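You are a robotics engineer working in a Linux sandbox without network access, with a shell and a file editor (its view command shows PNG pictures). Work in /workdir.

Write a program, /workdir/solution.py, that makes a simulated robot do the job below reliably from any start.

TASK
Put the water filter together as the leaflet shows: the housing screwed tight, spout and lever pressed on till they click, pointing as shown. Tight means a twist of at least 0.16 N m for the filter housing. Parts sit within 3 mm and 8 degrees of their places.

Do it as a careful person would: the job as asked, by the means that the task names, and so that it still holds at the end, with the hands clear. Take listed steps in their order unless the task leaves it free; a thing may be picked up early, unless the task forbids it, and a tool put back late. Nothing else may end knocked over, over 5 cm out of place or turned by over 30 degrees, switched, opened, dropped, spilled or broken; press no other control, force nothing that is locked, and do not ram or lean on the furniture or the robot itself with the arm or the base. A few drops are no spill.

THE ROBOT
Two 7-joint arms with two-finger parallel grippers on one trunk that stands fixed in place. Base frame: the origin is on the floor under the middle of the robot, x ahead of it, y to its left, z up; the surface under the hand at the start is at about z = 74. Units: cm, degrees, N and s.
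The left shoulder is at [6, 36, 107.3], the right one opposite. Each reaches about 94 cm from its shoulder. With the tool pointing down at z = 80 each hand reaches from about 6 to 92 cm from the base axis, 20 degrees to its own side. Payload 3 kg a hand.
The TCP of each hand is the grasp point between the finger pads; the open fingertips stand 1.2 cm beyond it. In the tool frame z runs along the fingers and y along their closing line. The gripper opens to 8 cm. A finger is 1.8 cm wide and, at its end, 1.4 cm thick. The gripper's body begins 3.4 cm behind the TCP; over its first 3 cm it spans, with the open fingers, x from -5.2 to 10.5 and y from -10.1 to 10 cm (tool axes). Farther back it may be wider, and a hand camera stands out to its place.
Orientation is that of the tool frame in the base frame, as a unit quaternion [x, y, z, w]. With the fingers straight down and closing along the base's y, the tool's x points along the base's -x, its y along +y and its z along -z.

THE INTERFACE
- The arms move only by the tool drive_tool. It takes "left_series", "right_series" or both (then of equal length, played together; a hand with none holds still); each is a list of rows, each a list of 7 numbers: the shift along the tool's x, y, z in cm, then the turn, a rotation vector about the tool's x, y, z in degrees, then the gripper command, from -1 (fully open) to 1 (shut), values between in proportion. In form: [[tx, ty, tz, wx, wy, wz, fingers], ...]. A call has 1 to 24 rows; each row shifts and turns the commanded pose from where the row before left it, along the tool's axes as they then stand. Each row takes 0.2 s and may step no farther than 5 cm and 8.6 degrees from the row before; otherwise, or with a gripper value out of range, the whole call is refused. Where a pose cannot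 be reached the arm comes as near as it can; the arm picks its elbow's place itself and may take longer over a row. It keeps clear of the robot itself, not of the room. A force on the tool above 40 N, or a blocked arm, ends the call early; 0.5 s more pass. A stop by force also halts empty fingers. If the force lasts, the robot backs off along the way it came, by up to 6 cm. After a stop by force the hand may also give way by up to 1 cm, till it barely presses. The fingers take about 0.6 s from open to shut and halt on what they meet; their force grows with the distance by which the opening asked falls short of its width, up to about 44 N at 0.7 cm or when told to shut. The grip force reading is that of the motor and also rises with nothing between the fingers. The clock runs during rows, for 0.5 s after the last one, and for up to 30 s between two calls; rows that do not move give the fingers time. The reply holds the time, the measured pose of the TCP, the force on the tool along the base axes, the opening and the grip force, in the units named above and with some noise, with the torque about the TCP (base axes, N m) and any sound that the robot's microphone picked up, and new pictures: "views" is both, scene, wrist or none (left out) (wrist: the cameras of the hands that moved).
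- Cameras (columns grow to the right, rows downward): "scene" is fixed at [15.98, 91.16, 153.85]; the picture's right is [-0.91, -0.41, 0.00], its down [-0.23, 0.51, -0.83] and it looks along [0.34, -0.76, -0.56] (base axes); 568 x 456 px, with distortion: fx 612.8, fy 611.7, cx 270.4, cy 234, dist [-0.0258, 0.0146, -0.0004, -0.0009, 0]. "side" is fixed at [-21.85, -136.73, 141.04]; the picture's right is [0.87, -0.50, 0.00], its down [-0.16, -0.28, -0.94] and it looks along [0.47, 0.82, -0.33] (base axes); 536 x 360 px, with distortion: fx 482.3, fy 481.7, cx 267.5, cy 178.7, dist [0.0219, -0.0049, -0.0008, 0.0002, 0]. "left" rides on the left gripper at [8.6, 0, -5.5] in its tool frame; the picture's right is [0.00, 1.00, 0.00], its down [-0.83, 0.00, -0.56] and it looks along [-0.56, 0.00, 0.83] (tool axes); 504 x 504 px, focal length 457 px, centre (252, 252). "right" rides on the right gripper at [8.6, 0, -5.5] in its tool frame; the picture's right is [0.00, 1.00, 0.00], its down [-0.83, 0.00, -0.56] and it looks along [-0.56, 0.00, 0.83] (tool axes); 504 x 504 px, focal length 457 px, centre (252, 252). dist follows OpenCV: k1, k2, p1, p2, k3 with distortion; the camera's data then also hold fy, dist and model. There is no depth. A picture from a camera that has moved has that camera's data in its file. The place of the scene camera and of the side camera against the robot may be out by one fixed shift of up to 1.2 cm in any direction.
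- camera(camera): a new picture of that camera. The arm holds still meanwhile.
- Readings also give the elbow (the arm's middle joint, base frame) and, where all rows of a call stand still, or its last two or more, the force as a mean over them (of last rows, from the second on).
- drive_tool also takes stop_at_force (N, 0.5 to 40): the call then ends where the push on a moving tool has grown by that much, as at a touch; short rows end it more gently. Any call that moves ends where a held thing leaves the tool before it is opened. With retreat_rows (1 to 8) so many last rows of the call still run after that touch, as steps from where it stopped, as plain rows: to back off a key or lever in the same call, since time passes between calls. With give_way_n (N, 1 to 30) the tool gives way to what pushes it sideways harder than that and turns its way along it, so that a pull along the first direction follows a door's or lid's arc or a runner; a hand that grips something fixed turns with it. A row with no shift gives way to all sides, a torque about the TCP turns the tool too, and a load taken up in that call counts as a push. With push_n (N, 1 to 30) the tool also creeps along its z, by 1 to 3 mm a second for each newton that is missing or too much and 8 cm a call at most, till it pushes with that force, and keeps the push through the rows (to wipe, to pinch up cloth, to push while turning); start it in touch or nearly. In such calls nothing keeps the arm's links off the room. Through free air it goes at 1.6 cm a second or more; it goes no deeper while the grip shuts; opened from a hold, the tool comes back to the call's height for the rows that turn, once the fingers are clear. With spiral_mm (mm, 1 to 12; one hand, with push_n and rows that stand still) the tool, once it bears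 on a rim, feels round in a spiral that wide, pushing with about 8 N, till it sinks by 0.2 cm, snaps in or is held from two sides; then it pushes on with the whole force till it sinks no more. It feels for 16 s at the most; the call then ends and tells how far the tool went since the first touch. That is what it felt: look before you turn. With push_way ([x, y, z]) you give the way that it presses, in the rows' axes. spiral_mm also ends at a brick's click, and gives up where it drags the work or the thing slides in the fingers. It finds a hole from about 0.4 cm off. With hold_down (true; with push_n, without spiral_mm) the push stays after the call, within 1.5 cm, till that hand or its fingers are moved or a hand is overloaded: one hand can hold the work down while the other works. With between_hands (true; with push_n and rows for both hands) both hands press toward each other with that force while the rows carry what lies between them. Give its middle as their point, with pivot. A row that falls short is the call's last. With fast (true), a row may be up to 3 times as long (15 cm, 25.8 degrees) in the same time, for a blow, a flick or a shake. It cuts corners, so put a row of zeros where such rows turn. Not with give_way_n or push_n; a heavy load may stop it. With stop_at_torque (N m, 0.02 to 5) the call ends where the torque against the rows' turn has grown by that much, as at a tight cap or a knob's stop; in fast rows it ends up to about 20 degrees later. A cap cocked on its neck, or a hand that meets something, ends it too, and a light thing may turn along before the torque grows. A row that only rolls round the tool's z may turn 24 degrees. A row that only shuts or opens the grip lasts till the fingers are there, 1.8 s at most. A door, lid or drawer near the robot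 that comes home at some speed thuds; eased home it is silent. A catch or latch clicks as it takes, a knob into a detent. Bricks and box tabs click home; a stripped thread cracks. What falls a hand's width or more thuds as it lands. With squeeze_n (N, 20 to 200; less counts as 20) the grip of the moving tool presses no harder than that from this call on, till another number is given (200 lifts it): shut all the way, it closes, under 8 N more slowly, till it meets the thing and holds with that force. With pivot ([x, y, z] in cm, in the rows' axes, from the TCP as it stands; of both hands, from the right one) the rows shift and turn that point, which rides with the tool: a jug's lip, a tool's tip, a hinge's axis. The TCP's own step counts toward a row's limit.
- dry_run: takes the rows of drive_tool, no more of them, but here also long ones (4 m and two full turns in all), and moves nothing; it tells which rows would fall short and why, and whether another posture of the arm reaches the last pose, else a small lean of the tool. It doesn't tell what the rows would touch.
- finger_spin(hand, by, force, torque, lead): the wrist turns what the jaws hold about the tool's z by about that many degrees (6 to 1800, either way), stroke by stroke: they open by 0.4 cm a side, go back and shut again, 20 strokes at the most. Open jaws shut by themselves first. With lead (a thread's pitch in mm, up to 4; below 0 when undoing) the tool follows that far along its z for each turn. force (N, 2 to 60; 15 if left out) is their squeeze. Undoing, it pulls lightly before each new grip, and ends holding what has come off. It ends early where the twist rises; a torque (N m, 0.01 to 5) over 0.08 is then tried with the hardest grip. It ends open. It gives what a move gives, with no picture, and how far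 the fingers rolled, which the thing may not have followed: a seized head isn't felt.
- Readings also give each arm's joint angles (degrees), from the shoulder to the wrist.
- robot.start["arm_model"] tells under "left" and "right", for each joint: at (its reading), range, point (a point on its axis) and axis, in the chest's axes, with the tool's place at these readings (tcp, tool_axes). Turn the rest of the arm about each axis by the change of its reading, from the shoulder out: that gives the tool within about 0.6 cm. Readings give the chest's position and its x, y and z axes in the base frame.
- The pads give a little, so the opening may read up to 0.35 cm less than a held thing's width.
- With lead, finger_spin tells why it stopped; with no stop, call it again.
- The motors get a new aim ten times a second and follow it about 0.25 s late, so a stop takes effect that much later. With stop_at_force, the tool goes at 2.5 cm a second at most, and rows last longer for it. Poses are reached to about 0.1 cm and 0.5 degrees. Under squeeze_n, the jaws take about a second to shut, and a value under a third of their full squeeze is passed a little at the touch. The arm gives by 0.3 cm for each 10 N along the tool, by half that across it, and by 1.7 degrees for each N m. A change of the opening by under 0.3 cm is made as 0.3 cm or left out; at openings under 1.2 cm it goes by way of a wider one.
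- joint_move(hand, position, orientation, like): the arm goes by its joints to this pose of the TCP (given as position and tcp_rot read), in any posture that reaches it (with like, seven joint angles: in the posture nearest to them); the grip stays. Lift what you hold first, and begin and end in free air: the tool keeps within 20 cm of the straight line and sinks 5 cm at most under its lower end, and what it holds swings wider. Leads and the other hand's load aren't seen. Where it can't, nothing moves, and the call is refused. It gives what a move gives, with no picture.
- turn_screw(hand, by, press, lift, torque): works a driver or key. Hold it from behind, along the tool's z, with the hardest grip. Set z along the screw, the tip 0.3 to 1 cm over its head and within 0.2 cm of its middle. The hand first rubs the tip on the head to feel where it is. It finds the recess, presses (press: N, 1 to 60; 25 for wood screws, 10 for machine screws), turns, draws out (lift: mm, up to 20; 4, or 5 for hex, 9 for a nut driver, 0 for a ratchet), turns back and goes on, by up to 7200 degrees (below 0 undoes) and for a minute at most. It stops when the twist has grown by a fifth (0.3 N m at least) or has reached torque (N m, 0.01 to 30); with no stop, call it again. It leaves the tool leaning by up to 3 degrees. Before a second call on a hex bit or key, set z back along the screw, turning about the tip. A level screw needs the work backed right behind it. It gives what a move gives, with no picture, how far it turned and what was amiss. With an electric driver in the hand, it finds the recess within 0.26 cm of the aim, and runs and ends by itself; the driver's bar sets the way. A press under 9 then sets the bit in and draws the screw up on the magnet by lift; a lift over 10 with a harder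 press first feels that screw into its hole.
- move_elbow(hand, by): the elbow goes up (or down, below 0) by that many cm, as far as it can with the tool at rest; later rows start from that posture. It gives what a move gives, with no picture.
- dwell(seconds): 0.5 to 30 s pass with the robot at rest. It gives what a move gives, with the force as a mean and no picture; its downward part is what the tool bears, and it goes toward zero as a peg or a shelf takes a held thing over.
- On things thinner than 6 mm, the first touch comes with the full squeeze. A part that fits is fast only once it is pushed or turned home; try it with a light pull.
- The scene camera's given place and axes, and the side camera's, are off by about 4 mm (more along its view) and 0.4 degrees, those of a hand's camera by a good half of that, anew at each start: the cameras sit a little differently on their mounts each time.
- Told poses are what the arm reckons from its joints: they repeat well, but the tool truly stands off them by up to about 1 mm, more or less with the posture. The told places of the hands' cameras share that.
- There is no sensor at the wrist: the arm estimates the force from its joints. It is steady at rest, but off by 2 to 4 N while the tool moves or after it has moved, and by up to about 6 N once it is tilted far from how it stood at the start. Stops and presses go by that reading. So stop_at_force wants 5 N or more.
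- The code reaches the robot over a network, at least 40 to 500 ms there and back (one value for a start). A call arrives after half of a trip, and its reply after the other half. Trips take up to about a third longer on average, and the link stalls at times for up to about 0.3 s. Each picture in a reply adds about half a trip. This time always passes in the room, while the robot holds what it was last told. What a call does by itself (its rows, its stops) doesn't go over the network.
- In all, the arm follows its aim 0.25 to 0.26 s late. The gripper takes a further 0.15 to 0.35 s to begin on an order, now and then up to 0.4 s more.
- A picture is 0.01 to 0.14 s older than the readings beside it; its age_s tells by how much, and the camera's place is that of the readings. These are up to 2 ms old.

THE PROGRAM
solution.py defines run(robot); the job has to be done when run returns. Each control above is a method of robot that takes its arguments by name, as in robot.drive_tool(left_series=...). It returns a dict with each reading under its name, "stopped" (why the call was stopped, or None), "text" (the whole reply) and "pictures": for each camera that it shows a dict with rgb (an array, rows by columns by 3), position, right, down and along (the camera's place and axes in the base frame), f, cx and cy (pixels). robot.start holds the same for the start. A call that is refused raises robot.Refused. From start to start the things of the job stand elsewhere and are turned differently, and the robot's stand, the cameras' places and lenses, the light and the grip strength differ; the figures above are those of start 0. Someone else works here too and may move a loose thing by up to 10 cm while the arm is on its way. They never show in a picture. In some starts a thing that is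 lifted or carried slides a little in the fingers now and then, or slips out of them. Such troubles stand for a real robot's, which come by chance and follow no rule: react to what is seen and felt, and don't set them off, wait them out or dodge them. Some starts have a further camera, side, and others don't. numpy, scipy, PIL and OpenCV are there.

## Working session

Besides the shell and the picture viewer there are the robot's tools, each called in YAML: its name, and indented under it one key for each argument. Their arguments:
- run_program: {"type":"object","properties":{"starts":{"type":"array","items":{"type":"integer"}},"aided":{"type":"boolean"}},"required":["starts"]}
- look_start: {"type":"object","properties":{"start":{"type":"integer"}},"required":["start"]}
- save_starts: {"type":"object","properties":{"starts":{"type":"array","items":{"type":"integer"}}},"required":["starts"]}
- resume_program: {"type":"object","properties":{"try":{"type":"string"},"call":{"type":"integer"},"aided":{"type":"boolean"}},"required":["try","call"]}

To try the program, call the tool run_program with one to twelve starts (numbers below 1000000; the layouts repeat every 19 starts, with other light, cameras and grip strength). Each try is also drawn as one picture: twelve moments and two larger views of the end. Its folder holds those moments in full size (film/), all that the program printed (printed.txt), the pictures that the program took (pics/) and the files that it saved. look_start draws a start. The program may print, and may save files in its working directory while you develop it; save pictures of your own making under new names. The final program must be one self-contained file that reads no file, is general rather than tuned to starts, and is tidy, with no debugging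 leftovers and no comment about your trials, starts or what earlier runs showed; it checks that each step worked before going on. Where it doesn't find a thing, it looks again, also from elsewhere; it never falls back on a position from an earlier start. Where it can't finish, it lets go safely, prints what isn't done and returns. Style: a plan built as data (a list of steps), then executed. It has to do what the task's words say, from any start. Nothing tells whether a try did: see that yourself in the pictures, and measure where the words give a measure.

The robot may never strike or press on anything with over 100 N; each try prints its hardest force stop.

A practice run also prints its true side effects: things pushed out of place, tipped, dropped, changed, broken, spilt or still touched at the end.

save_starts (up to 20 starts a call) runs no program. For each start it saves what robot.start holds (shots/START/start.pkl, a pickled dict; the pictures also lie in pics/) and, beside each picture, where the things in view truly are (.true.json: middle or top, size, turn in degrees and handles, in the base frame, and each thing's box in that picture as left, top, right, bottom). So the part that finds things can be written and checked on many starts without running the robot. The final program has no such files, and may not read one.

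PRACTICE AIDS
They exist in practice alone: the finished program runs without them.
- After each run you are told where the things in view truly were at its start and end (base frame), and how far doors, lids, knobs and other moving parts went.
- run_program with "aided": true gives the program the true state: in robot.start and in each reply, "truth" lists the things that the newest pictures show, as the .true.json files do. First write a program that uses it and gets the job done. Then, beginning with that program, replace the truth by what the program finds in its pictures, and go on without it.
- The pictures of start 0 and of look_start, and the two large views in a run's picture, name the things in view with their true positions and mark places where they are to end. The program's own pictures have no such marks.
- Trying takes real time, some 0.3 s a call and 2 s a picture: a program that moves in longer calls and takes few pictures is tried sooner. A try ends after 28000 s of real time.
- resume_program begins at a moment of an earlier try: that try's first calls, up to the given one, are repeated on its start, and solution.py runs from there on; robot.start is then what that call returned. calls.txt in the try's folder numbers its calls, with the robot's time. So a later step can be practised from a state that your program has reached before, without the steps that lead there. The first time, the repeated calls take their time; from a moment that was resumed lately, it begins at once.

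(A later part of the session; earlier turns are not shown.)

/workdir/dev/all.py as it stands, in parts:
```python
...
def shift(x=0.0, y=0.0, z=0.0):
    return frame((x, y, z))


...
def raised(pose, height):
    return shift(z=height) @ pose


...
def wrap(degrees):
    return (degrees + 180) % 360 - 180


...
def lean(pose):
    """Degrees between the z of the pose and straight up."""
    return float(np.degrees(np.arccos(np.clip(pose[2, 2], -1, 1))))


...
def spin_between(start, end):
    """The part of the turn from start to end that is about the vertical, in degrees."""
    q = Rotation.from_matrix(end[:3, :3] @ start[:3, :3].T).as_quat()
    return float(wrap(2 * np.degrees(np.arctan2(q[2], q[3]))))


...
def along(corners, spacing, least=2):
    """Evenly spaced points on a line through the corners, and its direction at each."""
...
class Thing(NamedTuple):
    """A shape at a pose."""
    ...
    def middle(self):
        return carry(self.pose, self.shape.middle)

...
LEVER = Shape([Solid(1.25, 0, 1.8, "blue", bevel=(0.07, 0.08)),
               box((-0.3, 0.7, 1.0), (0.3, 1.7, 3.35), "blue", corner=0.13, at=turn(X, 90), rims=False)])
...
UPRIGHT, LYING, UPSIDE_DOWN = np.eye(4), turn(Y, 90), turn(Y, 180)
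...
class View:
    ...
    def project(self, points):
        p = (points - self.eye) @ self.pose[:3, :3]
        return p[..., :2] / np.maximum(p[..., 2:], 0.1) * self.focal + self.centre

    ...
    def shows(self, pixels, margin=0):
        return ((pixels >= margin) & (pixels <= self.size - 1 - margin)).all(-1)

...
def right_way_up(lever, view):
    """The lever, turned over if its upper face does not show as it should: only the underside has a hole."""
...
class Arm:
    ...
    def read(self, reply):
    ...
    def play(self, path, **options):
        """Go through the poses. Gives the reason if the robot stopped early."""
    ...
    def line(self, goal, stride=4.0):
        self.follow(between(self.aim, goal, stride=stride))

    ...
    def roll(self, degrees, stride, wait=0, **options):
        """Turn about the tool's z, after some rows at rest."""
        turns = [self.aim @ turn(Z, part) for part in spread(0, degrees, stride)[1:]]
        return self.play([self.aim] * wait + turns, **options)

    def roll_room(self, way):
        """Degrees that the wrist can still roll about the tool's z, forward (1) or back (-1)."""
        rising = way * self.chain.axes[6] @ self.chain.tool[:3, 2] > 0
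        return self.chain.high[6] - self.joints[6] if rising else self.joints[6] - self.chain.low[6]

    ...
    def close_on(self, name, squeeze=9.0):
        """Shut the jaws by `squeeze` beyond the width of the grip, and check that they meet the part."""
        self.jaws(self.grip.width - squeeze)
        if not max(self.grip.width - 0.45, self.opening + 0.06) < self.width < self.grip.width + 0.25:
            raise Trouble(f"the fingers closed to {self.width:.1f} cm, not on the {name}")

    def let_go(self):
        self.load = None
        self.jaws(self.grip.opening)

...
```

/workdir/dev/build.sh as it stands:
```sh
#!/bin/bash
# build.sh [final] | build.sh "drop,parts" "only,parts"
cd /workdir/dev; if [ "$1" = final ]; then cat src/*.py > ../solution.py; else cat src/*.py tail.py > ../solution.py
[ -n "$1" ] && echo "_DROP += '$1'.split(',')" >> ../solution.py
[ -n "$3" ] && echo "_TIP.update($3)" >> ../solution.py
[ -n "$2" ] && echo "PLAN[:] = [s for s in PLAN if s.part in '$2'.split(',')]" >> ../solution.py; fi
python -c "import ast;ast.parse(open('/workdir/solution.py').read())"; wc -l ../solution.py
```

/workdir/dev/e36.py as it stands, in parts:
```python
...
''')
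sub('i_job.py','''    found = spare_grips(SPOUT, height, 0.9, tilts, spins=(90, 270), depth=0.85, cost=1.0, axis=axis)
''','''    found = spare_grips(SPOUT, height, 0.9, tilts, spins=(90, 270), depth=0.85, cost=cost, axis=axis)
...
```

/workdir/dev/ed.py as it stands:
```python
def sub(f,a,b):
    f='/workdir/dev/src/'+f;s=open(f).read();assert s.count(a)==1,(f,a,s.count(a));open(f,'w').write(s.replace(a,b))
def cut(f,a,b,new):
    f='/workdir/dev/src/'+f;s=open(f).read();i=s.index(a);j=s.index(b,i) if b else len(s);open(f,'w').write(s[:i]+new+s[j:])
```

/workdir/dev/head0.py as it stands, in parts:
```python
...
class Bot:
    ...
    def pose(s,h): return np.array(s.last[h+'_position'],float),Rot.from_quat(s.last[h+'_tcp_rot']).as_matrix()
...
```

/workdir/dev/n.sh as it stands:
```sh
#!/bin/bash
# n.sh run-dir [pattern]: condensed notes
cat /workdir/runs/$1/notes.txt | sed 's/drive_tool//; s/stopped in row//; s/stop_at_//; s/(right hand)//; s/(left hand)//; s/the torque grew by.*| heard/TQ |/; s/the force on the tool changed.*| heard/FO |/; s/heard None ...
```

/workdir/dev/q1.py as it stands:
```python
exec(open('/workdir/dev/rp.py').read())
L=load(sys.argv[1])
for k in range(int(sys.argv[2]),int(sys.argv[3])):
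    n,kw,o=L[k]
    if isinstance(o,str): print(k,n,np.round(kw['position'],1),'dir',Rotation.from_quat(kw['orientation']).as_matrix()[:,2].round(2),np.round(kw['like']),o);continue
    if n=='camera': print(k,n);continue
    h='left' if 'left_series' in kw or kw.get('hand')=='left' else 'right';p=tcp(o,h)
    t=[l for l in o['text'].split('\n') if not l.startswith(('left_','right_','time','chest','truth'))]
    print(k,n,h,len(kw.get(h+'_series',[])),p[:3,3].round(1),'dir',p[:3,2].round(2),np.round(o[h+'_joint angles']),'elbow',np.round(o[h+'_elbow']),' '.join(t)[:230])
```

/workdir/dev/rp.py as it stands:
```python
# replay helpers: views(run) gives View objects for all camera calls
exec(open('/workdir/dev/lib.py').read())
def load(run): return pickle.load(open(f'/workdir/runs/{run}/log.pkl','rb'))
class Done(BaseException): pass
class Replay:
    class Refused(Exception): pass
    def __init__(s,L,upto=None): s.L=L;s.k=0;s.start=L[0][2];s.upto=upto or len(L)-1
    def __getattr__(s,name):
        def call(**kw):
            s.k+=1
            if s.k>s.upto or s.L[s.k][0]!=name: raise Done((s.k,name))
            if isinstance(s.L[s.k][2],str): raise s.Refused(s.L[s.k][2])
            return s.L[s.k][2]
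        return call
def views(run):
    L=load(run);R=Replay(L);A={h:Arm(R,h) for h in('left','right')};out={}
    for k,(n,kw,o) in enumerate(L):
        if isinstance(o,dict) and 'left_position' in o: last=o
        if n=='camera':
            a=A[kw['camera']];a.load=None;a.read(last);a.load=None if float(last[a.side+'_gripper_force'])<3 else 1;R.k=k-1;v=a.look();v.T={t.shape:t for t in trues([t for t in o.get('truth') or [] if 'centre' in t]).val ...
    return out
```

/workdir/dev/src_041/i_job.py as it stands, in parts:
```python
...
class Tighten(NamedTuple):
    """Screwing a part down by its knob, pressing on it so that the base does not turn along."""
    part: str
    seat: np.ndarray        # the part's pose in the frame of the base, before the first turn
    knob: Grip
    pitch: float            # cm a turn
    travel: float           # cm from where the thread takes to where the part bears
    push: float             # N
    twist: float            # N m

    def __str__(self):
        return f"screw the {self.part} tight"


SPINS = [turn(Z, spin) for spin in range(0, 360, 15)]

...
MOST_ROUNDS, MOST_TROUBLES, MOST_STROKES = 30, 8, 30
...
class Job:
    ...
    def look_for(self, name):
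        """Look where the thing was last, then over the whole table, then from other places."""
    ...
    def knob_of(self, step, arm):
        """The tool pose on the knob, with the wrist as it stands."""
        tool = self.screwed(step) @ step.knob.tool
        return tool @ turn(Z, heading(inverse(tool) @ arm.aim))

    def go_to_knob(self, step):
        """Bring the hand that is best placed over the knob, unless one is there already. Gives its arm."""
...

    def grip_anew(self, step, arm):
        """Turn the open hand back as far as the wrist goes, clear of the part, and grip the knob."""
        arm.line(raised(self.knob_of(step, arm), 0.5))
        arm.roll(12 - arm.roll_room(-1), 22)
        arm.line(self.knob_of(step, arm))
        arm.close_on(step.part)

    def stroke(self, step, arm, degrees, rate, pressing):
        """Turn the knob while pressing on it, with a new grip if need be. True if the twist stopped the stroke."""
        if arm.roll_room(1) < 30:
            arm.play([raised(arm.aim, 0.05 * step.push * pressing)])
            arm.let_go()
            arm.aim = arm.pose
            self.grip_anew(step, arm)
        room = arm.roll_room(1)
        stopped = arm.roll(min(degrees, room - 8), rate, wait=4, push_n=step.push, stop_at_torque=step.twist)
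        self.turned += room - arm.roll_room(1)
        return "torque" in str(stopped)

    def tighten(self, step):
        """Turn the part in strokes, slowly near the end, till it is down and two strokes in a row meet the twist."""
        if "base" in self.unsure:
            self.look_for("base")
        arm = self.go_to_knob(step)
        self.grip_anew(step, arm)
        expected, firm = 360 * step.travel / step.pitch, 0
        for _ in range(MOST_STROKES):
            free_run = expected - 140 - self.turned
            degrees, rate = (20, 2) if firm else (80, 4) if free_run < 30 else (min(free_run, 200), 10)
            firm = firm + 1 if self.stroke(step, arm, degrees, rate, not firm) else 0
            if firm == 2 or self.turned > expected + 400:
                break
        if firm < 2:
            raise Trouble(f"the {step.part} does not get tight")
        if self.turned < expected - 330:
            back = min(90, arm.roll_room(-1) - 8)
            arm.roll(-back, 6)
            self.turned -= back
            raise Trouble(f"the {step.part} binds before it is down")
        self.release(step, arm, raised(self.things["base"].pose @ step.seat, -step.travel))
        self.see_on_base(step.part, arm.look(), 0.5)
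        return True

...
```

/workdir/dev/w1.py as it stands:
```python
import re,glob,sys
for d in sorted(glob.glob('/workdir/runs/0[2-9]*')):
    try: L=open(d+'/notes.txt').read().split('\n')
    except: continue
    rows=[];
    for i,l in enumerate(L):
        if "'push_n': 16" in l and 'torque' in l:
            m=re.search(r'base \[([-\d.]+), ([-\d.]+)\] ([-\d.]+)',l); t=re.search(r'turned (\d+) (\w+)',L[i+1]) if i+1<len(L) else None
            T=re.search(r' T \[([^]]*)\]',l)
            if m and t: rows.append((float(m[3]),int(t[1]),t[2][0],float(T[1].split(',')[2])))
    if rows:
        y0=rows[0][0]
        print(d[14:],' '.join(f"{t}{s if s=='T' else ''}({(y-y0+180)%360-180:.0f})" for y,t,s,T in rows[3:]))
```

```bash
cd /workdir/dev && cat ed.py && cat > e37.py <<'E'
from ed import *
f='i_job.py'
cut(f,'    def grip_anew(self, step, arm):','        if firm < 2:','''    def grip_anew(self, step, arm):
        """Turn the open hand back, clear of the part, as far as is needed and the wrist goes; then grip the knob."""
        arm.line(raised(self.knob_of(step, arm), 0.5))
        needed = max(step.degrees - self.turned, 0) + 80 - arm.roll_room(1)
        arm.roll(-max(min(needed, arm.roll_room(-1) - 12), 0), 22)
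        arm.line(self.knob_of(step, arm))
        arm.close_on(step.part)

    def stroke(self, step, arm, firm):
        """Turn the knob while pressing on it: fast while it runs free, then slowly. True if the twist stopped it."""
        to_go, before, room = step.degrees - self.turned, arm.pose, arm.roll_room(1)
        degrees, rate = (20, 2) if firm else (min(to_go - 50, 200), 10) if to_go > 60 else (max(to_go, 0) + 20, 4)
        stopped = arm.roll(min(degrees, room - 8), rate, wait=4, push_n=step.push, stop_at_torque=step.twist)
        by_wrist = room - arm.roll_room(1)
        self.turned += by_wrist - wrap(by_wrist + spin_between(before, arm.pose))
        return "torque" in str(stopped)

    def tighten(self, step):
        """Turn the part till it is down and two strokes in a row meet the twist.

        Strokes near the end start from a new grip, as a hand that also pulls sideways would turn the base along.
        """
        if "base" in self.unsure:
            self.look_for("base")
        arm, firm = self.go_to_knob(step), 0
        self.grip_anew(step, arm)
        for _ in range(MOST_STROKES):
            firm = firm + 1 if self.stroke(step, arm, firm) else 0
            if firm == 2 or self.turned > step.degrees + 400:
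                break
            if arm.roll_room(1) < 30 or (not firm and self.turned >= step.degrees - 60):
                arm.play([raised(arm.aim, 0.05 * step.push * (not firm))])
                arm.let_go()
                arm.aim = arm.pose
                self.grip_anew(step, arm)
''')
sub(f,'if self.turned < expected - 330:','if self.turned < step.degrees - 330:')
sub(f,'''    twist: float            # N m

''','''    twist: float            # N m

    @property
    def degrees(self):
        return 360 * self.travel / self.pitch

''')
E
python e37.py; sed -n '/# -- screwing/,/# -- going through/p' src/i_job.py; awk 'length>120' src/*.py
```

```text
def sub(f,a,b):
    f='/workdir/dev/src/'+f;s=open(f).read();assert s.count(a)==1,(f,a,s.count(a));open(f,'w').write(s.replace(a,b))
def cut(f,a,b,new):
    f='/workdir/dev/src/'+f;s=open(f).read();i=s.index(a);j=s.index(b,i) if b else len(s);open(f,'w').write(s[:i]+new+s[j:])
    # -- screwing

    def screwed(self, step):
        """The pose of the part as far as it is screwed down."""
        return raised(self.things["base"].pose @ step.seat, -min(step.pitch * self.turned / 360, step.travel))

    def knob_of(self, step, arm):
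        """The tool pose on the knob, with the wrist as it stands."""
        tool = self.screwed(step) @ step.knob.tool
        return tool @ turn(Z, heading(inverse(tool) @ arm.aim))

    def go_to_knob(self, step):
        """Bring the hand that is best placed over the knob, unless one is there already. Gives its arm."""
        arm = min(self.arms.values(), key=lambda arm: distance(arm.aim, self.screwed(step)))
        if distance(arm.aim, raised(self.knob_of(step, arm), LOOK_FROM)) > 3:
            reach = Reach(list(self.arms.values()), self.screwed(step), SPINS, [step.knob], self.room(step.part))
            leg = best_leg(reach, reach, [step.knob])
            if not leg:
                raise Trouble(f"no hand can reach the knob of the {step.part}")
            arm = self.use(leg.arm)
            self.swing(arm, raised(leg.start @ step.knob.tool, LOOK_FROM))
            self.see_base(arm.look(), 0.35)
        arm.grip = step.knob
        arm.let_go()
        return arm

    def grip_anew(self, step, arm):
        """Turn the open hand back, clear of the part, as far as is needed and the wrist goes; then grip the knob."""
        arm.line(raised(self.knob_of(step, arm), 0.5))
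        needed = max(step.degrees - self.turned, 0) + 80 - arm.roll_room(1)
        arm.roll(-max(min(needed, arm.roll_room(-1) - 12), 0), 22)
        arm.line(self.knob_of(step, arm))
        arm.close_on(step.part)

    def stroke(self, step, arm, firm):
        """Turn the knob while pressing on it: fast while it runs free, then slowly. True if the twist stopped it."""
        to_go, before, room = step.degrees - self.turned, arm.pose, arm.roll_room(1)
        degrees, rate = (20, 2) if firm else (min(to_go - 50, 200), 10) if to_go > 60 else (max(to_go, 0) + 20, 4)
        stopped = arm.roll(min(degrees, room - 8), rate, wait=4, push_n=step.push, stop_at_torque=step.twist)
        by_wrist = room - arm.roll_room(1)
        self.turned += by_wrist - wrap(by_wrist + spin_between(before, arm.pose))
        return "torque" in str(stopped)

    def tighten(self, step):
        """Turn the part till it is down and two strokes in a row meet the twist.

        Strokes near the end start from a new grip, as a hand that also pulls sideways would turn the base along.
        """
        if "base" in self.unsure:
            self.look_for("base")
        arm, firm = self.go_to_knob(step), 0
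        self.grip_anew(step, arm)
        for _ in range(MOST_STROKES):
            firm = firm + 1 if self.stroke(step, arm, firm) else 0
            if firm == 2 or self.turned > step.degrees + 400:
                break
            if arm.roll_room(1) < 30 or (not firm and self.turned >= step.degrees - 60):
                arm.play([raised(arm.aim, 0.05 * step.push * (not firm))])
                arm.let_go()
                arm.aim = arm.pose
                self.grip_anew(step, arm)
        if firm < 2:
            raise Trouble(f"the {step.part} does not get tight")
        if self.turned < step.degrees - 330:
            back = min(90, arm.roll_room(-1) - 8)
            arm.roll(-back, 6)
            self.turned -= back
            raise Trouble(f"the {step.part} binds before it is down")
        self.release(step, arm, raised(self.things["base"].pose @ step.seat, -step.travel))
        self.see_on_base(step.part, arm.look(), 0.5)
        return True

    # -- going through the plan
```

```bash
cd /workdir/dev && cat > e38.py <<'E'
from ed import *
f='i_job.py'
sub(f,'step.degrees - 330:','step.degrees - 100:')
sub(f,'arm.roll(-back, 6)','arm.roll(-back, 6, wait=4, push_n=step.push)')
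E
python e38.py && ./build.sh "" housing; cat > w3.py <<'E'
exec(open('/workdir/dev/rp.py').read())
import glob
def chk(run,ks=None):
    V=views(run)
    for k,v in V.items():
        t=v.T.get(LEVER)
        if t is None or (ks and k not in ks): continue
        d=np.linalg.norm(t.middle-v.eye)
        if d<26 and v.shows(v.project(t.hull)).all() and t.middle[2]<75.5 and v.w>2.8:
            print(run,k,'dist',round(d),'lean',round(lean(t.pose)),[round(lean(right_way_up(Thing(LEVER,p),v).pose)) for p in (t.pose,t.pose@shift(z=1.8)@UPSIDE_DOWN)])
chk('034_start85')
E
python w3.py; cat lib.py
```

```text
2003 ../solution.py
034_start85 69 dist 17 lean 0 [0, 0]
034_start85 87 dist 18 lean 180 [0, 0]
import sys,glob,pickle,time,os
from PIL import Image
SRC=sorted(glob.glob('/workdir/dev/src/*.py'))
exec(compile(''.join(open(f).read() for f in SRC),'/workdir/dev/all.py','exec'))
open('/workdir/dev/all.py','w').write(''.join(open(f).read() for f in SRC))
np.set_printoptions(precision=3,suppress=True,linewidth=190)
def told(pic): return frame(pic['position'],Rotation.from_matrix(np.array([pic['right'],pic['down'],pic['along']]).T).as_matrix())
def tcp(st,h): return frame(st[h+'_position'],Rotation.from_quat(st[h+'_tcp_rot']).as_matrix())
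def tile(ims,cols,out='/workdir/dev/m1.png'):
    h=max(i.shape[0] for i in ims);w=max(i.shape[1] for i in ims);M=np.zeros((h*((len(ims)+cols-1)//cols),w*cols,3),np.uint8)
    for k,i in enumerate(ims): M[(k//cols)*h:(k//cols)*h+i.shape[0],(k%cols)*w:(k%cols)*w+i.shape[1]]=i
    Image.fromarray(M).save(out)
def overlay(view,things,others=(),size=500,crop=True,solid=True,gamma=.8):
    P=[];C=[]
    for j,t in enumerate(things):
        p=carry(t.pose,t.shape.edges(carry(inverse(t.pose),view.eye))[0]);s=view.shows(view.project(p),0)
        for b in list(others)+view.in_front+list(things)*solid: s[s]=~b.hides(p[s],view.eye)
        P.append(view.project(p[s]));C+=[[(0,255,0),(255,0,255),(255,255,0),(0,255,255)][j%4]]*s.sum()
    P=np.vstack(P);lo=np.zeros(2);n=504
    if crop and len(P):
        n=int(min(504,np.ptp(P,axis=0).max()+24));lo=np.clip(np.round((P.min(0)+P.max(0)-n)/2),0,504-n)
    x,y=lo.astype(int);k=size/n
    im=cv2.resize((255*(view.rgb[y:y+n,x:x+n]/255.)**gamma).astype(np.uint8),(size,size),interpolation=cv2.INTER_CUBIC if k>1 else cv2.INTER_AREA)
    for q,c in zip(P,C): cv2.circle(im,tuple(np.round(((q-lo+.5)*k-.5)*16).astype(int)),13,c,-1,cv2.LINE_AA,4)
    return np.ascontiguousarray(im[::-1,::-1])
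NAMES={'rubber seal':SEAL,'carbon cartridge':CARTRIDGE,'pleated sleeve':SLEEVE,'cartridge stopper':STOPPER,'filter housing':HOUSING,'filter spout':SPOUT,'filter lever':LEVER,'water filter base':BASE,'spout stand':STAND}
CEN={'rubber seal':(0,0,.6),'carbon cartridge':(0,0,3.65),'pleated sleeve':(0,0,4.2),'cartridge stopper':(0,0,1.3),'filter housing':(0,0,6.5),'filter spout':(2.45,0,5.87),'filter lever':(0,-1.05,.9),'water filter base':(0,.9,2.9),'spout stand':(0,0,1.35)}
def trues(truth): return {t['name']:Thing(NAMES[t['name']],frame(t['centre'])@turn(Z,t['yaw'])@turn(Y,t['tilt'])@frame(-np.array(CEN[t['name']]))) for t in truth if t['name'] in NAMES}
def loadviews(*files):
    L=sum([pickle.load(open(f if '/' in f else f'/workdir/runs/{f}/log.pkl','rb')) for f in files],[]);best={'left':(0,CAMERA),'right':(0,CAMERA)};out=[]
    for n,h,st,pic in L:
        if best[h][0]<.88:
            f,s=fit(Thing(Fingers(st[h+'_width']),np.eye(4)),[View(pic,CAMERA,[])],[],np.array([.17,.17,.3,.03,.03,.15]),CAMERA,solid=False)
            if s>max(.75,best[h][0]): best[h]=(s,inverse(f.pose)@CAMERA)
    for n,h,st,pic in L:
        tool=told(pic)@inverse(CAMERA);v=View(pic,tool@best[h][1],[Thing(Fingers(st[h+'_width']),tool)]);v.name,v.h,v.st,v.tool=n,h,st,tool;v.T=trues(st.get('truth') or []);out.append(v)
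    return out
import json
def layout(s):
    T={}
    for k in(s%19,s%19+19):
        for f in glob.glob(f'/workdir/shots/{k}/pics/*.true.json'):
            j=json.load(open(f));j=j['things'] if isinstance(j,dict) else j
            T.update({x.shape:x for x in trues([t for t in j if 'centre' in t]).values()})
    return T
PAL={'table':(200,180,130),'pale':(255,255,255),'glass':(120,220,220),'blue':(0,0,255),'red':(255,0,0),'wood':(150,80,0),'dark':(70,0,90)}
def paintpic(v,op=None):
    im=np.zeros((504,504,3),np.uint8)
    for k,c in PAL.items(): im[v.paints&PAINTS[k]>0]=c
    if op is not None: im[~op]//=3
    return im[::-1,::-1]
```

run_program:
  starts: [114,82,90,95,102]
  aided: true

```text
start 114: the program ran to its end; ended at 178 s after 91 calls; force stops 0; side effects: none; picture: runs/043_start114/film.png
truly, at the start (base frame, cm): water filter base middle [65.0, -3.1, 76.9], turned -177.0 degrees; rubber seal middle [57.9, -19.3, 74.6], turned 9.0 degrees; carbon cartridge middle [52.9, 12.5, 77.6], turned 59.0 degrees; pleated sleeve middle [53.6, 21.9, 78.2], turned 71.0 degrees; cartridge stopper middle [40.0, -17.3, 75.3], turned -10.0 degrees; filter housing middle [69.0, -21.6, 77.6], turned 28.0 degrees; filter spout middle [50.9, -25.1, 81.1], turned -60.0 degrees; filter lever middle [48.4, -2.5, 74.9], turned -171.0 degrees; spout stand middle [48.6, -21.0, 75.3], turned -60.0 degrees; upper tier middle [62.5, -45.0, 75.6], turned -180.0 degrees; sesame brittle packet middle [53.5, 36.8, 75.3], turned -2.0 degrees; divider rack middle [46.5, -50.0, 75.1], turned -90.0 degrees
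truly, at the end (base frame, cm): water filter base middle [65.2, -2.9, 76.9], turned -176.0 degrees; rubber seal middle [57.9, -19.3, 74.6], turned 9.0 degrees; carbon cartridge middle [52.9, 12.5, 77.6], turned 59.0 degrees; pleated sleeve middle [53.6, 21.9, 78.2], turned 71.0 degrees; cartridge stopper middle [40.0, -17.3, 75.3], turned -10.0 degrees; filter housing middle [68.4, -1.8, 83.1], turned 144.0 degrees; filter spout middle [50.9, -25.1, 81.1], turned -60.0 degrees; filter lever middle [48.4, -2.5, 74.9], turned -171.0 degrees; divider middle [46.5, -52.1, 77.0], turned -180.0 degrees; divider middle [46.5, -47.9, 77.0], turned -180.0 degrees; teal mailer right front ear middle [40.6, 53.4, 74.1], turned to -0.0 degrees (shut 90.0, open 0.0); divider rack middle [46.5, -50.0, 75.1], turned -90.0 degrees; teal mailer right outer wall middle [48.5, 52.8, 74.1], turned to -0.0 degrees (shut 90.0, open 0.0); teal mailer right wall top middle [48.5, 49.8, 74.1], turned to 0.0 degrees (shut 90.0, open 0.0); teal mailer right inner wall middle [48.5, 46.9, 74.1], turned to 0.0 degrees (shut 90.0, open 0.0); teal mailer front wall middle [40.5, 64.0, 74.1], turned to 0.0 degrees (shut 90.0, open 0.0)
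truly, parts that move: teal mailer right front ear turns from 90 (shut) to 0 (open) degrees: -0 at the start, -0 to -0 on the way, -0 at the end; teal mailer right outer wall turns from 90 (shut) to 0 (open) degrees: -0 at the start, -0 to -0 on the way, -0 at the end; teal mailer right wall top turns from 90 (shut) to 0 (open) degrees: 0 at the start, 0 to 0 on the way, 0 at the end; teal mailer right inner wall turns from 90 (shut) to 0 (open) degrees: 0 at the start, 0 to 0 on the way, 0 at the end; teal mailer front wall turns from 90 (shut) to 0 (open) degrees: 0 at the start, 0 to 0 on the way, 0 at the end; teal mailer right back ear turns from 90 (shut) to 0 (open) degrees: 0 at the start, 0 to 0 on the way, 0 at the end

start 82: the program ran to its end; ended at 202 s after 95 calls; force stops 0; side effects: none; picture: runs/043_start82/film.png
truly, at the start (base frame, cm): water filter base middle [67.5, -3.3, 76.9], turned -130.0 degrees; rubber seal middle [43.4, 10.4, 74.6], turned -156.0 degrees; carbon cartridge middle [61.1, 21.6, 77.6], turned 40.0 degrees; pleated sleeve middle [49.1, -1.5, 78.2], turned -163.0 degrees; cartridge stopper middle [44.5, -10.7, 75.3], turned -49.0 degrees; filter housing middle [71.3, -22.5, 77.6], turned 109.0 degrees; filter spout middle [56.8, -27.2, 81.1], turned -91.0 degrees; filter lever middle [49.7, 13.2, 74.9], turned 127.0 degrees; divider middle [51.5, -42.9, 77.0], turned -180.0 degrees; divider middle [51.5, -47.1, 77.0], turned -180.0 degrees; upper tier middle [67.5, -40.0, 75.6], turned -180.0 degrees; spout stand middle [56.8, -22.6, 75.3], turned -91.0 degrees; divider rack middle [51.5, -45.0, 75.1], turned -90.0 degrees; inner lid middle [67.5, -49.5, 74.9], turned -180.0 degrees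; sesame brittle packet middle [58.5, 41.8, 75.3], turned -2.0 degrees; rice tier middle [64.5, -65.0, 76.1], turned -90.0 degrees
truly, at the end (base frame, cm): water filter base middle [67.5, -3.5, 76.9], turned -134.0 degrees; rubber seal middle [43.4, 10.4, 74.6], turned -156.0 degrees; carbon cartridge middle [61.1, 21.6, 77.6], turned 40.0 degrees; pleated sleeve middle [49.1, -1.5, 78.2], turned -163.0 degrees; cartridge stopper middle [44.5, -10.7, 75.3], turned -49.0 degrees; filter housing middle [69.2, -0.5, 83.1], turned 108.0 degrees; filter spout middle [56.8, -27.2, 81.1], turned -91.0 degrees; filter lever middle [49.7, 13.2, 74.9], turned 127.0 degrees; divider middle [51.5, -47.1, 77.0], turned -180.0 degrees; divider middle [51.5, -42.9, 77.0], turned -180.0 degrees; teal mailer right front ear middle [45.6, 58.4, 74.1], turned to -0.0 degrees (shut 90.0, open 0.0); divider rack middle [51.5, -45.0, 75.1], turned -90.0 degrees; teal mailer right inner wall middle [53.5, 51.9, 74.1], turned to 0.0 degrees (shut 90.0, open 0.0); teal mailer right outer wall middle [53.5, 57.8, 74.1], turned to -0.0 degrees (shut 90.0, open 0.0); teal mailer front wall middle [45.5, 69.0, 74.1], turned to 0.0 degrees (shut 90.0, open 0.0); omelette cup middle [52.5, -69.5, 76.1], turned -99.0 degrees
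truly, parts that move: teal mailer right front ear turns from 90 (shut) to 0 (open) degrees: -0 at the start, -0 to -0 on the way, -0 at the end; teal mailer right inner wall turns from 90 (shut) to 0 (open) degrees: 0 at the start, 0 to 0 on the way, 0 at the end; teal mailer right outer wall turns from 90 (shut) to 0 (open) degrees: -0 at the start, -0 to -0 on the way, -0 at the end; teal mailer front wall turns from 90 (shut) to 0 (open) degrees: 0 at the start, 0 to 0 on the way, 0 at the end; teal mailer right back ear turns from 90 (shut) to 0 (open) degrees: 0 at the start, 0 to 0 on the way, 0 at the end; teal mailer left front ear turns from 90 (shut) to 0 (open) degrees: -0 at the start, -0 to -0 on the way, -0 at the end

start 90: the program ran to its end; ended at 175 s after 88 calls; force stops 0; side effects: none; picture: runs/043_start90/film.png
truly, at the start (base frame, cm): water filter base middle [52.4, -8.3, 76.9], turned -97.0 degrees; rubber seal middle [36.7, -4.8, 74.6], turned -56.0 degrees; carbon cartridge middle [28.9, 13.9, 77.6], turned 35.0 degrees; pleated sleeve middle [41.7, 6.9, 78.2], turned -107.0 degrees; cartridge stopper middle [33.6, 3.6, 75.3], turned -24.0 degrees; filter housing middle [48.0, -30.0, 77.6], turned -88.0 degrees; filter spout middle [32.3, -32.6, 81.1], turned -105.0 degrees; filter lever middle [59.3, 4.9, 74.9], turned -46.0 degrees; spout stand middle [33.5, -28.1, 75.3], turned -105.0 degrees; sesame brittle packet middle [43.5, 31.8, 75.3], turned -2.0 degrees; leaflet middle [75.5, -5.3, 87.3], turned -83.0 degrees; upper tier middle [52.5, -50.0, 75.6], turned -180.0 degrees; divider middle [36.5, -52.9, 77.0], turned -180.0 degrees; divider middle [36.5, -57.1, 77.0], turned -180.0 degrees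; divider rack middle [36.5, -55.0, 75.1], turned -90.0 degrees
truly, at the end (base frame, cm): water filter base middle [52.3, -8.0, 76.9], turned -100.0 degrees; rubber seal middle [36.7, -4.8, 74.6], turned -56.0 degrees; carbon cartridge middle [28.9, 13.9, 77.6], turned 35.0 degrees; pleated sleeve middle [41.7, 6.9, 78.2], turned -107.0 degrees; cartridge stopper middle [33.6, 3.6, 75.3], turned -24.0 degrees; filter housing middle [52.1, -4.6, 83.1], turned -146.0 degrees; filter spout middle [32.3, -32.6, 81.1], turned -105.0 degrees; filter lever middle [59.3, 4.9, 74.9], turned -46.0 degrees; divider middle [36.5, -52.9, 77.0], turned -180.0 degrees; divider middle [36.5, -57.1, 77.0], turned -180.0 degrees; divider rack middle [36.5, -55.0, 75.1], turned -90.0 degrees; teal mailer right outer wall middle [38.5, 47.8, 74.1], turned to -0.0 degrees (shut 90.0, open 0.0); teal mailer middle [38.5, 59.0, 74.1], turned -90.0 degrees; teal mailer right wall top middle [38.5, 44.8, 74.1], turned to 0.0 degrees (shut 90.0, open 0.0); teal mailer right front ear middle [30.6, 48.4, 74.1], turned to -0.0 degrees (shut 90.0, open 0.0); teal mailer right back ear middle [46.4, 48.4, 74.1], turned to 0.0 degrees (shut 90.0, open 0.0)
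truly, parts that move: teal mailer right inner wall turns from 90 (shut) to 0 (open) degrees: 0 at the start, 0 to 0 on the way, 0 at the end; teal mailer right outer wall turns from 90 (shut) to 0 (open) degrees: -0 at the start, -0 to -0 on the way, -0 at the end; teal mailer right front ear turns from 90 (shut) to 0 (open) degrees: -0 at the start, -0 to -0 on the way, -0 at the end; teal mailer right back ear turns from 90 (shut) to 0 (open) degrees: 0 at the start, 0 to 0 on the way, 0 at the end; teal mailer front wall turns from 90 (shut) to 0 (open) degrees: 0 at the start, 0 to 0 on the way, 0 at the end; teal mailer back wall turns from 90 (shut) to 0 (open) degrees: -0 at the start, -0 to -0 on the way, -0 at the end; teal mailer right lid wing turns from 90 (shut) to 0 (open) degrees: 0 at the start, 0 to 0 on the way, 0 at the end; teal mailer right wall top turns from 90 (shut) to 0 (open) degrees: 0 at the start, 0 to 0 on the way, 0 at the end

start 95: the program ran to its end; ended at 193 s after 90 calls; force stops 0; side effects: none; picture: runs/043_start95/film.png
truly, at the start (base frame, cm): water filter base middle [65.0, -3.1, 76.9], turned -177.0 degrees; rubber seal middle [57.9, -19.3, 74.6], turned 9.0 degrees; carbon cartridge middle [52.9, 12.5, 77.6], turned 59.0 degrees; pleated sleeve middle [53.6, 21.9, 78.2], turned 71.0 degrees; cartridge stopper middle [40.0, -17.3, 75.3], turned -10.0 degrees; filter housing middle [69.0, -21.6, 77.6], turned 28.0 degrees; filter spout middle [50.9, -25.1, 81.1], turned -60.0 degrees; filter lever middle [48.4, -2.5, 74.9], turned -171.0 degrees; divider middle [46.5, -47.9, 77.0], turned -180.0 degrees; spout stand middle [48.6, -21.0, 75.3], turned -60.0 degrees; upper tier middle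 [62.5, -45.0, 75.6], turned -180.0 degrees; divider middle [46.5, -52.1, 77.0], turned -180.0 degrees; divider rack middle [46.5, -50.0, 75.1], turned -90.0 degrees; inner lid middle [62.5, -54.5, 74.9], turned -180.0 degrees; sesame brittle packet middle [53.5, 36.8, 75.3], turned -2.0 degrees; rice tier middle [59.5, -70.0, 76.1], turned -90.0 degrees
truly, at the end (base frame, cm): water filter base middle [65.3, -2.5, 76.9], turned 177.0 degrees; rubber seal middle [57.9, -19.3, 74.6], turned 9.0 degrees; carbon cartridge middle [52.9, 12.5, 77.6], turned 59.0 degrees; pleated sleeve middle [53.6, 21.9, 78.2], turned 71.0 degrees; cartridge stopper middle [40.0, -17.3, 75.3], turned -10.0 degrees; filter housing middle [68.7, -1.8, 83.1], turned 133.0 degrees; filter spout middle [50.9, -25.1, 81.1], turned -60.0 degrees; filter lever middle [48.4, -2.5, 74.9], turned -171.0 degrees; divider middle [46.5, -52.1, 77.0], turned -180.0 degrees; divider middle [46.5, -47.9, 77.0], turned -180.0 degrees; teal mailer right front ear middle [40.6, 53.4, 74.1], turned to -0.0 degrees (shut 90.0, open 0.0); divider rack middle [46.5, -50.0, 75.1], turned -90.0 degrees; teal mailer right outer wall middle [48.5, 52.8, 74.1], turned to -0.0 degrees (shut 90.0, open 0.0); teal mailer right wall top middle [48.5, 49.8, 74.1], turned to 0.0 degrees (shut 90.0, open 0.0); teal mailer right inner wall middle [48.5, 46.9, 74.1], turned to 0.0 degrees (shut 90.0, open 0.0); teal mailer front wall middle [40.5, 64.0, 74.1], turned to 0.0 degrees (shut 90.0, open 0.0)
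truly, parts that move: teal mailer right front ear turns from 90 (shut) to 0 (open) degrees: -0 at the start, -0 to -0 on the way, -0 at the end; teal mailer right outer wall turns from 90 (shut) to 0 (open) degrees: -0 at the start, -0 to -0 on the way, -0 at the end; teal mailer right wall top turns from 90 (shut) to 0 (open) degrees: 0 at the start, 0 to 0 on the way, 0 at the end; teal mailer right inner wall turns from 90 (shut) to 0 (open) degrees: 0 at the start, 0 to 0 on the way, 0 at the end; teal mailer front wall turns from 90 (shut) to 0 (open) degrees: 0 at the start, 0 to 0 on the way, 0 at the end; teal mailer right back ear turns from 90 (shut) to 0 (open) degrees: 0 at the start, 0 to 0 on the way, 0 at the end

start 102: the program ran to its end; ended at 166 s after 88 calls; force stops 0; side effects: none; picture: runs/043_start102/film.png
truly, at the start (base frame, cm): water filter base middle [48.0, -8.4, 76.9], turned 13.0 degrees; rubber seal middle [65.1, -9.3, 74.6], turned 36.0 degrees; carbon cartridge middle [71.5, 17.1, 77.6], turned 100.0 degrees; pleated sleeve middle [47.2, 7.1, 78.2], turned -90.0 degrees; cartridge stopper middle [31.5, -9.6, 75.3], turned 31.0 degrees; filter housing middle [59.2, -28.7, 77.6], turned 44.0 degrees; filter spout middle [45.7, -37.6, 81.1], turned -66.0 degrees; filter lever middle [63.4, 0.9, 74.9], turned -161.0 degrees; spout stand middle [43.8, -33.3, 75.3], turned -66.0 degrees; divider middle [41.5, -52.9, 77.0], turned -180.0 degrees; divider middle [41.5, -57.1, 77.0], turned -180.0 degrees; upper tier middle [57.5, -50.0, 75.6], turned -180.0 degrees; divider rack middle [41.5, -55.0, 75.1], turned -90.0 degrees; sesame brittle packet middle [48.5, 31.8, 75.3], turned -2.0 degrees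; inner lid middle [57.5, -59.5, 74.9], turned -180.0 degrees
truly, at the end (base frame, cm): water filter base middle [47.8, -8.6, 76.9], turned 13.0 degrees; rubber seal middle [65.1, -9.3, 74.6], turned 36.0 degrees; carbon cartridge middle [71.5, 17.1, 77.6], turned 100.0 degrees; pleated sleeve middle [47.2, 7.1, 78.2], turned -90.0 degrees; cartridge stopper middle [31.5, -9.6, 75.3], turned 31.0 degrees; filter housing middle [44.8, -10.2, 83.1], turned 135.0 degrees; filter spout middle [45.7, -37.6, 81.1], turned -66.0 degrees; filter lever middle [63.4, 0.9, 74.9], turned -161.0 degrees; divider middle [41.5, -52.9, 77.0], turned -180.0 degrees; divider middle [41.5, -57.1, 77.0], turned -180.0 degrees; divider rack middle [41.5, -55.0, 75.1], turned -90.0 degrees; teal mailer right outer wall middle [43.5, 47.7, 74.1], turned to -0.0 degrees (shut 90.0, open 0.0); teal mailer middle [43.5, 59.0, 74.1], turned -90.0 degrees; teal mailer right inner wall middle [43.5, 41.8, 74.1], turned to 0.0 degrees (shut 90.0, open 0.0); teal mailer right back ear middle [51.4, 48.4, 74.1], turned to 0.0 degrees (shut 90.0, open 0.0); teal mailer back wall middle [51.6, 59.0, 74.1], turned to -0.0 degrees (shut 90.0, open 0.0)
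truly, parts that move: teal mailer right outer wall turns from 90 (shut) to 0 (open) degrees: -0 at the start, -0 to -0 on the way, -0 at the end; teal mailer right inner wall turns from 90 (shut) to 0 (open) degrees: 0 at the start, 0 to 0 on the way, 0 at the end; teal mailer right back ear turns from 90 (shut) to 0 (open) degrees: 0 at the start, 0 to 0 on the way, 0 at the end; teal mailer back wall turns from 90 (shut) to 0 (open) degrees: -0 at the start, -0 to -0 on the way, -0 at the end; teal mailer left outer wall turns from 90 (shut) to 0 (open) degrees: -0 at the start, -0 to -0 on the way, -0 at the end; teal mailer right lid wing turns from 90 (shut) to 0 (open) degrees: 0 at the start, 0 to 0 on the way, 0 at the end
```

```bash
cd /workdir/dev && python w1.py | tail -5; for s in 95 82; do ./n.sh 043_start$s 'push_n|TROUBLE|turned|note base|note housing' 230 | tail -22; done; python q1.py 043_start95 58 88 | cut -c1-150
```

```text
043_start102 615(0) 815(0) 850(0) 888T(0) 899T(0)
043_start114 610(1) 811(1) 850(1) 887T(1) 889T(1)
043_start82 604(-3) 804(-2) 850(0) 920(-4) 935T(-4) 937T(-3)
043_start90 617(-1) 816(-1) 850(-1) 903T(-1) 904T(-2)
043_start95 604(-1) 804(-2) 850(-2) 898T(-5) 905T(-6)
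 50  106.0   note housing [68.21 -2.08 83.91] h-177.6 l0.0 ERR [ 0.01 -0.08 -1.09] Y -42.0 tilt 1 sup 0.32 score 0.88
 53  109.3   note base [65.   -3.13 76.91] h-177.6 l0.0 ERR [ 0.   -0.03  0.01] Y -177.0 tilt 0 sup 0.46 score 0.88
 53  109.3   note housing [68.24 -2.1  83.81] h-177.6 l0.1 ERR [-0.06 -0.1  -0.09] Y -42.0 tilt 0 sup 0.50 score 1.06
 59  124.5    *  {'push_n': 16, 'torque': 0.3}  |  z 89.93 F [-5.4, -2.8, 15.8] T [-0.27, 0.0, -0.01] w 3.85 j7 8.1 base [65.0, -3.1] -177.0 housing [-3.4 -0.   9.7] y-65 t0
 59  124.5   turned 200 False
 60  128.4    *  {'push_n': 16, 'torque': 0.3}  |  z 89.82 F [-6.7, -2.2, 16.0] T [-0.17, 0.12, -0.02] w 3.85 j7 102.4 base [65.0, -3.1] -178.0 housing [-3.3 -0.1  9.6] y-167 t0
 60  128.4   turned 303 False
 67  143.7    *  {'push_n': 16, 'torque': 0.3}  |  z 89.66 F [-6.1, 0.9, 14.3] T [-0.33, -0.23, 0.1] w 3.81 j7 9.8 base [65.0, -3.0] -178.0 housing [-3.3  0.   9.5] y-7 t0
 67  143.7   turned 503 False
 68  147.5    *  {'push_n': 16, 'torque': 0.3}  |  z 89.59 F [-8.4, -4.6, 17.3] T [0.07, 0.08, 0.04] w 3.81 j7 102.5 base [65.0, -3.0] -178.0 housing [-3.3  0.   9.4] y-109 t0
 68  147.5   turned 604 False
 75  166.0    *  {'push_n': 16, 'torque': 0.3}  |  z 89.47 F [1.7, 2.7, 15.8] T [-0.22, 0.2, 0.1] w 3.81 j7 9.6 base [65.1, -2.9] -179.0 housing [-3.3  0.1  9.2] y53 t0
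 75  166.0   turned 804 False
 76  168.6    *  {'push_n': 16, 'torque': 0.3}  |  z 89.41 F [-1.3, -0.5, 17.5] T [-0.29, 0.04, -0.05] w 3.81 j7 52.4 base [65.1, -2.9] -179.0 housing [-3.3  0.1  9.2] y7 t0
 76  168.6   turned 850 False
 83  180.9    *  {'push_n': 16, 'torque': 0.3} |  17 : TQ  z 89.03 F [1.3, 1.9, 1.4] T [0.02, 0.03, -0.11] w 3.81 j7 38.6 base [65.3, -2.6] 178.0 housing [-3.3  0.1  9.1] y-38 t0
 83  180.9   turned 898 True
 84  184.3    *  {'push_n': 16, 'torque': 0.3} |  10 : TQ  z 89.02 F [0.5, 0.6, -0.2] T [0.15, -0.21, -0.03] w 3.81 j7 45.3 base [65.3, -2.5] 177.0 housing [-3.4  0.   9.1] y-44 t0
 84  184.3   turned 905 True
 84  184.3   note housing [68.26 -2.09 83.16] h-177.6 l0.0 ERR [-0.04 -0.09 -0.74] Y -42.0 tilt 0 sup 0.50 score 1.06
 87  187.2   note base [65.25 -2.58 76.91] h177.1 l0.0 ERR [-0.05 -0.08  0.01] Y 177.0 tilt 0 sup 0.47 score 1.06
 87  187.2   note housing [68.62 -1.86 83.06] h177.7 l0.1 ERR [-0.08 -0.06 -0.04] Y 133.0 tilt 0 sup 0.52 score 1.11
 51  110.8   note housing [68.96 -0.27 83.78] h-130.2 l0.2 ERR [ 0.06 -0.07 -0.12] Y -70.0 tilt 0 sup 0.53 score 1.01
 57  124.8    *  {'push_n': 16, 'torque': 0.3}  |  z 89.95 F [-7.2, -2.5, 15.0] T [-0.04, -0.18, 0.0] w 3.81 j7 7.8 base [67.5, -3.2] -131.0 housing [-3.3 -0.   9.7] y-139 t0
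 57  124.8   turned 200 False
 58  128.5    *  {'push_n': 16, 'torque': 0.3}  |  z 89.85 F [-4.3, -0.4, 14.8] T [-0.03, 0.36, -0.02] w 3.81 j7 102.2 base [67.5, -3.2] -131.0 housing [-3.3 -0.   9.6] y118 t0
 58  128.5   turned 303 False
 65  143.9    *  {'push_n': 16, 'torque': 0.3}  |  z 89.42 F [7.2, 5.9, 14.5] T [-0.21, -0.12, -0.09] w 3.81 j7 9.1 base [67.6, -3.1] -134.0 housing [-3.3 -0.   9.5] y-78 t0
 65  143.9   turned 502 False
 66  147.7    *  {'push_n': 16, 'torque': 0.3}  |  z 89.33 F [2.1, 4.5, 15.5] T [-0.48, 0.47, -0.04] w 3.81 j7 102.7 base [67.6, -3.1] -134.0 housing [-3.3 -0.   9.4] y-180 t0
 66  147.7   turned 604 False
 73  163.3    *  {'push_n': 16, 'torque': 0.3}  |  z 89.24 F [15.5, 7.3, 16.9] T [-0.13, 0.22, -0.11] w 3.88 j7 10.1 base [67.4, -3.1] -133.0 housing [-3.1  0.   9.3] y-21 t1
 73  163.3   turned 804 False
 74  165.8    *  {'push_n': 16, 'torque': 0.3}  |  z 89.1 F [12.3, 6.9, 14.4] T [-0.17, 0.15, 0.0] w 3.84 j7 52.0 base [67.3, -2.9] -131.0 housing [-3.3 -0.1  9.2] y-68 t1
 74  165.8   turned 850 False
 81  180.1    *  {'push_n': 16, 'torque': 0.3}  |  z 89.0 F [6.1, 11.9, 14.3] T [-0.34, -0.21, -0.01] w 3.84 j7 58.1 base [67.8, -3.0] -135.0 housing [-3.3  0.1  9.1] y-99 t1
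 81  180.1   turned 920 False
 88  190.5    *  {'push_n': 16, 'torque': 0.3} |  9 : TQ  z 89.01 F [0.9, -1.1, 0.9] T [0.04, 0.1, -0.17] w 3.88 j7 54.3 base [67.5, -3.5] -135.0 housing [-3.3 -0.   9.1] y-114 t0
 88  190.5   turned 935 True
 89  192.6    *  {'push_n': 16, 'torque': 0.3} |  7 : TQ  z 89.01 F [-0.6, -0.1, -0.5] T [-0.13, -0.02, -0.17] w 3.88 j7 56.5 base [67.5, -3.5] -134.0 housing [-3.3  0.   9.1] y-118 t0
 89  192.6   turned 937 True
 89  192.6   note housing [68.96 -0.27 83.14] h-130.6 l0.0 ERR [ 0.06 -0.07 -0.76] Y -70.0 tilt 0 sup 0.53 score 1.01
 92  195.7   note base [67.54 -3.57 76.89] h-134.8 l0.0 ERR [ 0.04 -0.07 -0.01] Y -134.0 tilt 0 sup 0.53 score 1.01
 92  195.7   note housing [69.22 -0.6  83.03] h-134.8 l0.1 ERR [ 0.02 -0.1  -0.07] Y 108.0 tilt 0 sup 0.53 score 1.09
58 drive_tool right 1 [68.2 -2.  90.1] dir [ 0.  0. -1.] [ -12.   55.   56.   85.  -48.   66. -177.] elbow [ 35. -35. 121.] right joints allow a turn 
59 drive_tool right 24 [68.3 -2.  89.9] dir [ 0.01 -0.   -1.  ] [ 12.  41.  22.  87. -17.  55.   8.] elbow [ 31. -28. 126.] right joints allow a turn 
60 drive_tool right 15 [68.2 -2.  89.8] dir [-0. -0. -1.] [ 27.  39.   2.  87.  -2.  54. 102.] elbow [ 29. -24. 127.] right joints allow a turn about 
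61 drive_tool right 1 [68.2 -2.  89.8] dir [-0. -0. -1.] [ 27.  39.   2.  87.  -2.  54. 102.] elbow [ 29. -24. 127.] right joints allow a turn about t
62 drive_tool right 1 [68.2 -2.  89.7] dir [-0. -0. -1.] [ 27.  39.   2.  87.  -2.  54. 102.] elbow [ 29. -24. 127.] right joints allow a turn about t
63 drive_tool right 1 [68.3 -2.2 90.3] dir [-0. -0. -1.] [ 27.  39.   2.  87.  -2.  54. 102.] elbow [ 29. -24. 127.] right joints allow a turn about t
64 drive_tool right 14 [68.3 -2.1 90.4] dir [ 0.  0. -1.] [ -10.   52.   52.   85.  -44.   64. -176.] elbow [ 35. -34. 123.] right joints allow a turn
65 drive_tool right 1 [68.2 -2.1 89.8] dir [ 0.  0. -1.] [ -10.   53.   52.   86.  -44.   63. -175.] elbow [ 35. -34. 122.] right joints allow a turn 
66 drive_tool right 1 [68.2 -2.1 89.8] dir [ 0.01  0.   -1.  ] [  -9.   53.   52.   85.  -44.   63. -175.] elbow [ 35. -34. 122.] right joints allow a
67 drive_tool right 24 [68.3 -2.  89.7] dir [ 0.01  0.   -1.  ] [ 15.  40.  17.  87. -14.  54.  10.] elbow [ 31. -27. 126.] right joints allow a turn 
68 drive_tool right 15 [68.3 -2.1 89.6] dir [ 0.  0. -1.] [ 30.  39.  -2.  87.   2.  53. 102.] elbow [ 29. -23. 126.] right joints allow a turn about 
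69 drive_tool right 1 [68.3 -2.1 89.6] dir [ 0.  0. -1.] [ 30.  39.  -2.  88.   2.  53. 102.] elbow [ 29. -23. 127.] right joints allow a turn about t
70 drive_tool right 1 [68.3 -2.1 89.4] dir [ 0.  0. -1.] [ 30.  39.  -2.  88.   2.  53. 102.] elbow [ 29. -23. 127.] right joints allow a turn about t
71 drive_tool right 1 [68.3 -2.1 90.1] dir [ 0.  0. -1.] [ 30.  39.  -2.  88.   2.  54. 102.] elbow [ 29. -23. 127.] right joints allow a turn about t
72 drive_tool right 14 [68.2 -2.1 90.1] dir [ 0.  0. -1.] [  -7.   50.   48.   86.  -40.   62. -175.] elbow [ 34. -33. 123.] right joints allow a turn
73 drive_tool right 1 [68.2 -2.1 89.6] dir [ 0.  0. -1.] [  -7.   51.   48.   86.  -40.   61. -175.] elbow [ 34. -33. 123.] right joints allow a turn 
74 drive_tool right 1 [68.2 -2.1 89.6] dir [ 0.  0. -1.] [  -7.   51.   48.   86.  -40.   61. -175.] elbow [ 34. -33. 123.] right joints allow a turn 
75 drive_tool right 24 [68.4 -1.9 89.5] dir [ 0.01  0.   -1.  ] [ 19.  40.  12.  87. -10.  53.  10.] elbow [ 31. -26. 126.] right joints allow a turn 
76 drive_tool right 9 [68.4 -2.  89.4] dir [ 0.01 -0.   -1.  ] [26. 40.  4. 87. -4. 53. 52.] elbow [ 30. -24. 126.] right joints allow a turn about th
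77 drive_tool right 1 [68.4 -2.  89.4] dir [ 0.01 -0.   -1.  ] [26. 40.  4. 87. -3. 53. 52.] elbow [ 30. -24. 126.] right joints allow a turn about th
78 drive_tool right 1 [68.4 -2.  89.4] dir [ 0.01 -0.   -1.  ] [26. 40.  4. 87. -3. 53. 52.] elbow [ 30. -24. 126.] right joints allow a turn about th
79 drive_tool right 1 [68.1 -2.2 89.6] dir [-0.  0. -1.] [25. 39.  4. 88. -3. 53. 52.] elbow [ 29. -24. 127.] right joints allow a turn about the tool
80 drive_tool right 3 [68.  -2.2 89.6] dir [-0.  0. -1.] [ 16.  40.  15.  88. -12.  54.  -6.] elbow [ 31. -27. 126.] right joints allow a turn about t
81 drive_tool right 1 [68.1 -2.2 89.1] dir [ 0.  0. -1.] [ 16.  40.  15.  88. -12.  53.  -6.] elbow [ 31. -27. 126.] right joints allow a turn about t
82 drive_tool right 1 [68.  -2.2 89.1] dir [-0.  0. -1.] [ 17.  40.  15.  88. -12.  53.  -6.] elbow [ 31. -26. 126.] right joints allow a turn about t
83 drive_tool right 22 [68.2 -1.8 89. ] dir [ 0.01  0.   -1.  ] [24. 40.  6. 88. -5. 52. 39.] elbow [ 30. -24. 126.] right joints allow a turn about t
84 drive_tool right 14 [68.2 -1.7 89. ] dir [ 0.01  0.   -1.  ] [25. 40.  4. 88. -4. 52. 45.] elbow [ 30. -24. 126.] right joints allow a turn about t
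85 drive_tool right 1 [68.2 -1.8 89. ] dir [ 0.01 -0.   -1.  ] [25. 40.  4. 88. -4. 52. 45.] elbow [ 30. -24. 126.] right joints allow a turn about th
86 drive_tool right 5 [68.2 -1.7 96. ] dir [ 0.01  0.   -1.  ] [25. 35.  5. 86. -3. 60. 45.] elbow [ 28. -25. 129.] right joints allow a turn about th
87 camera
```

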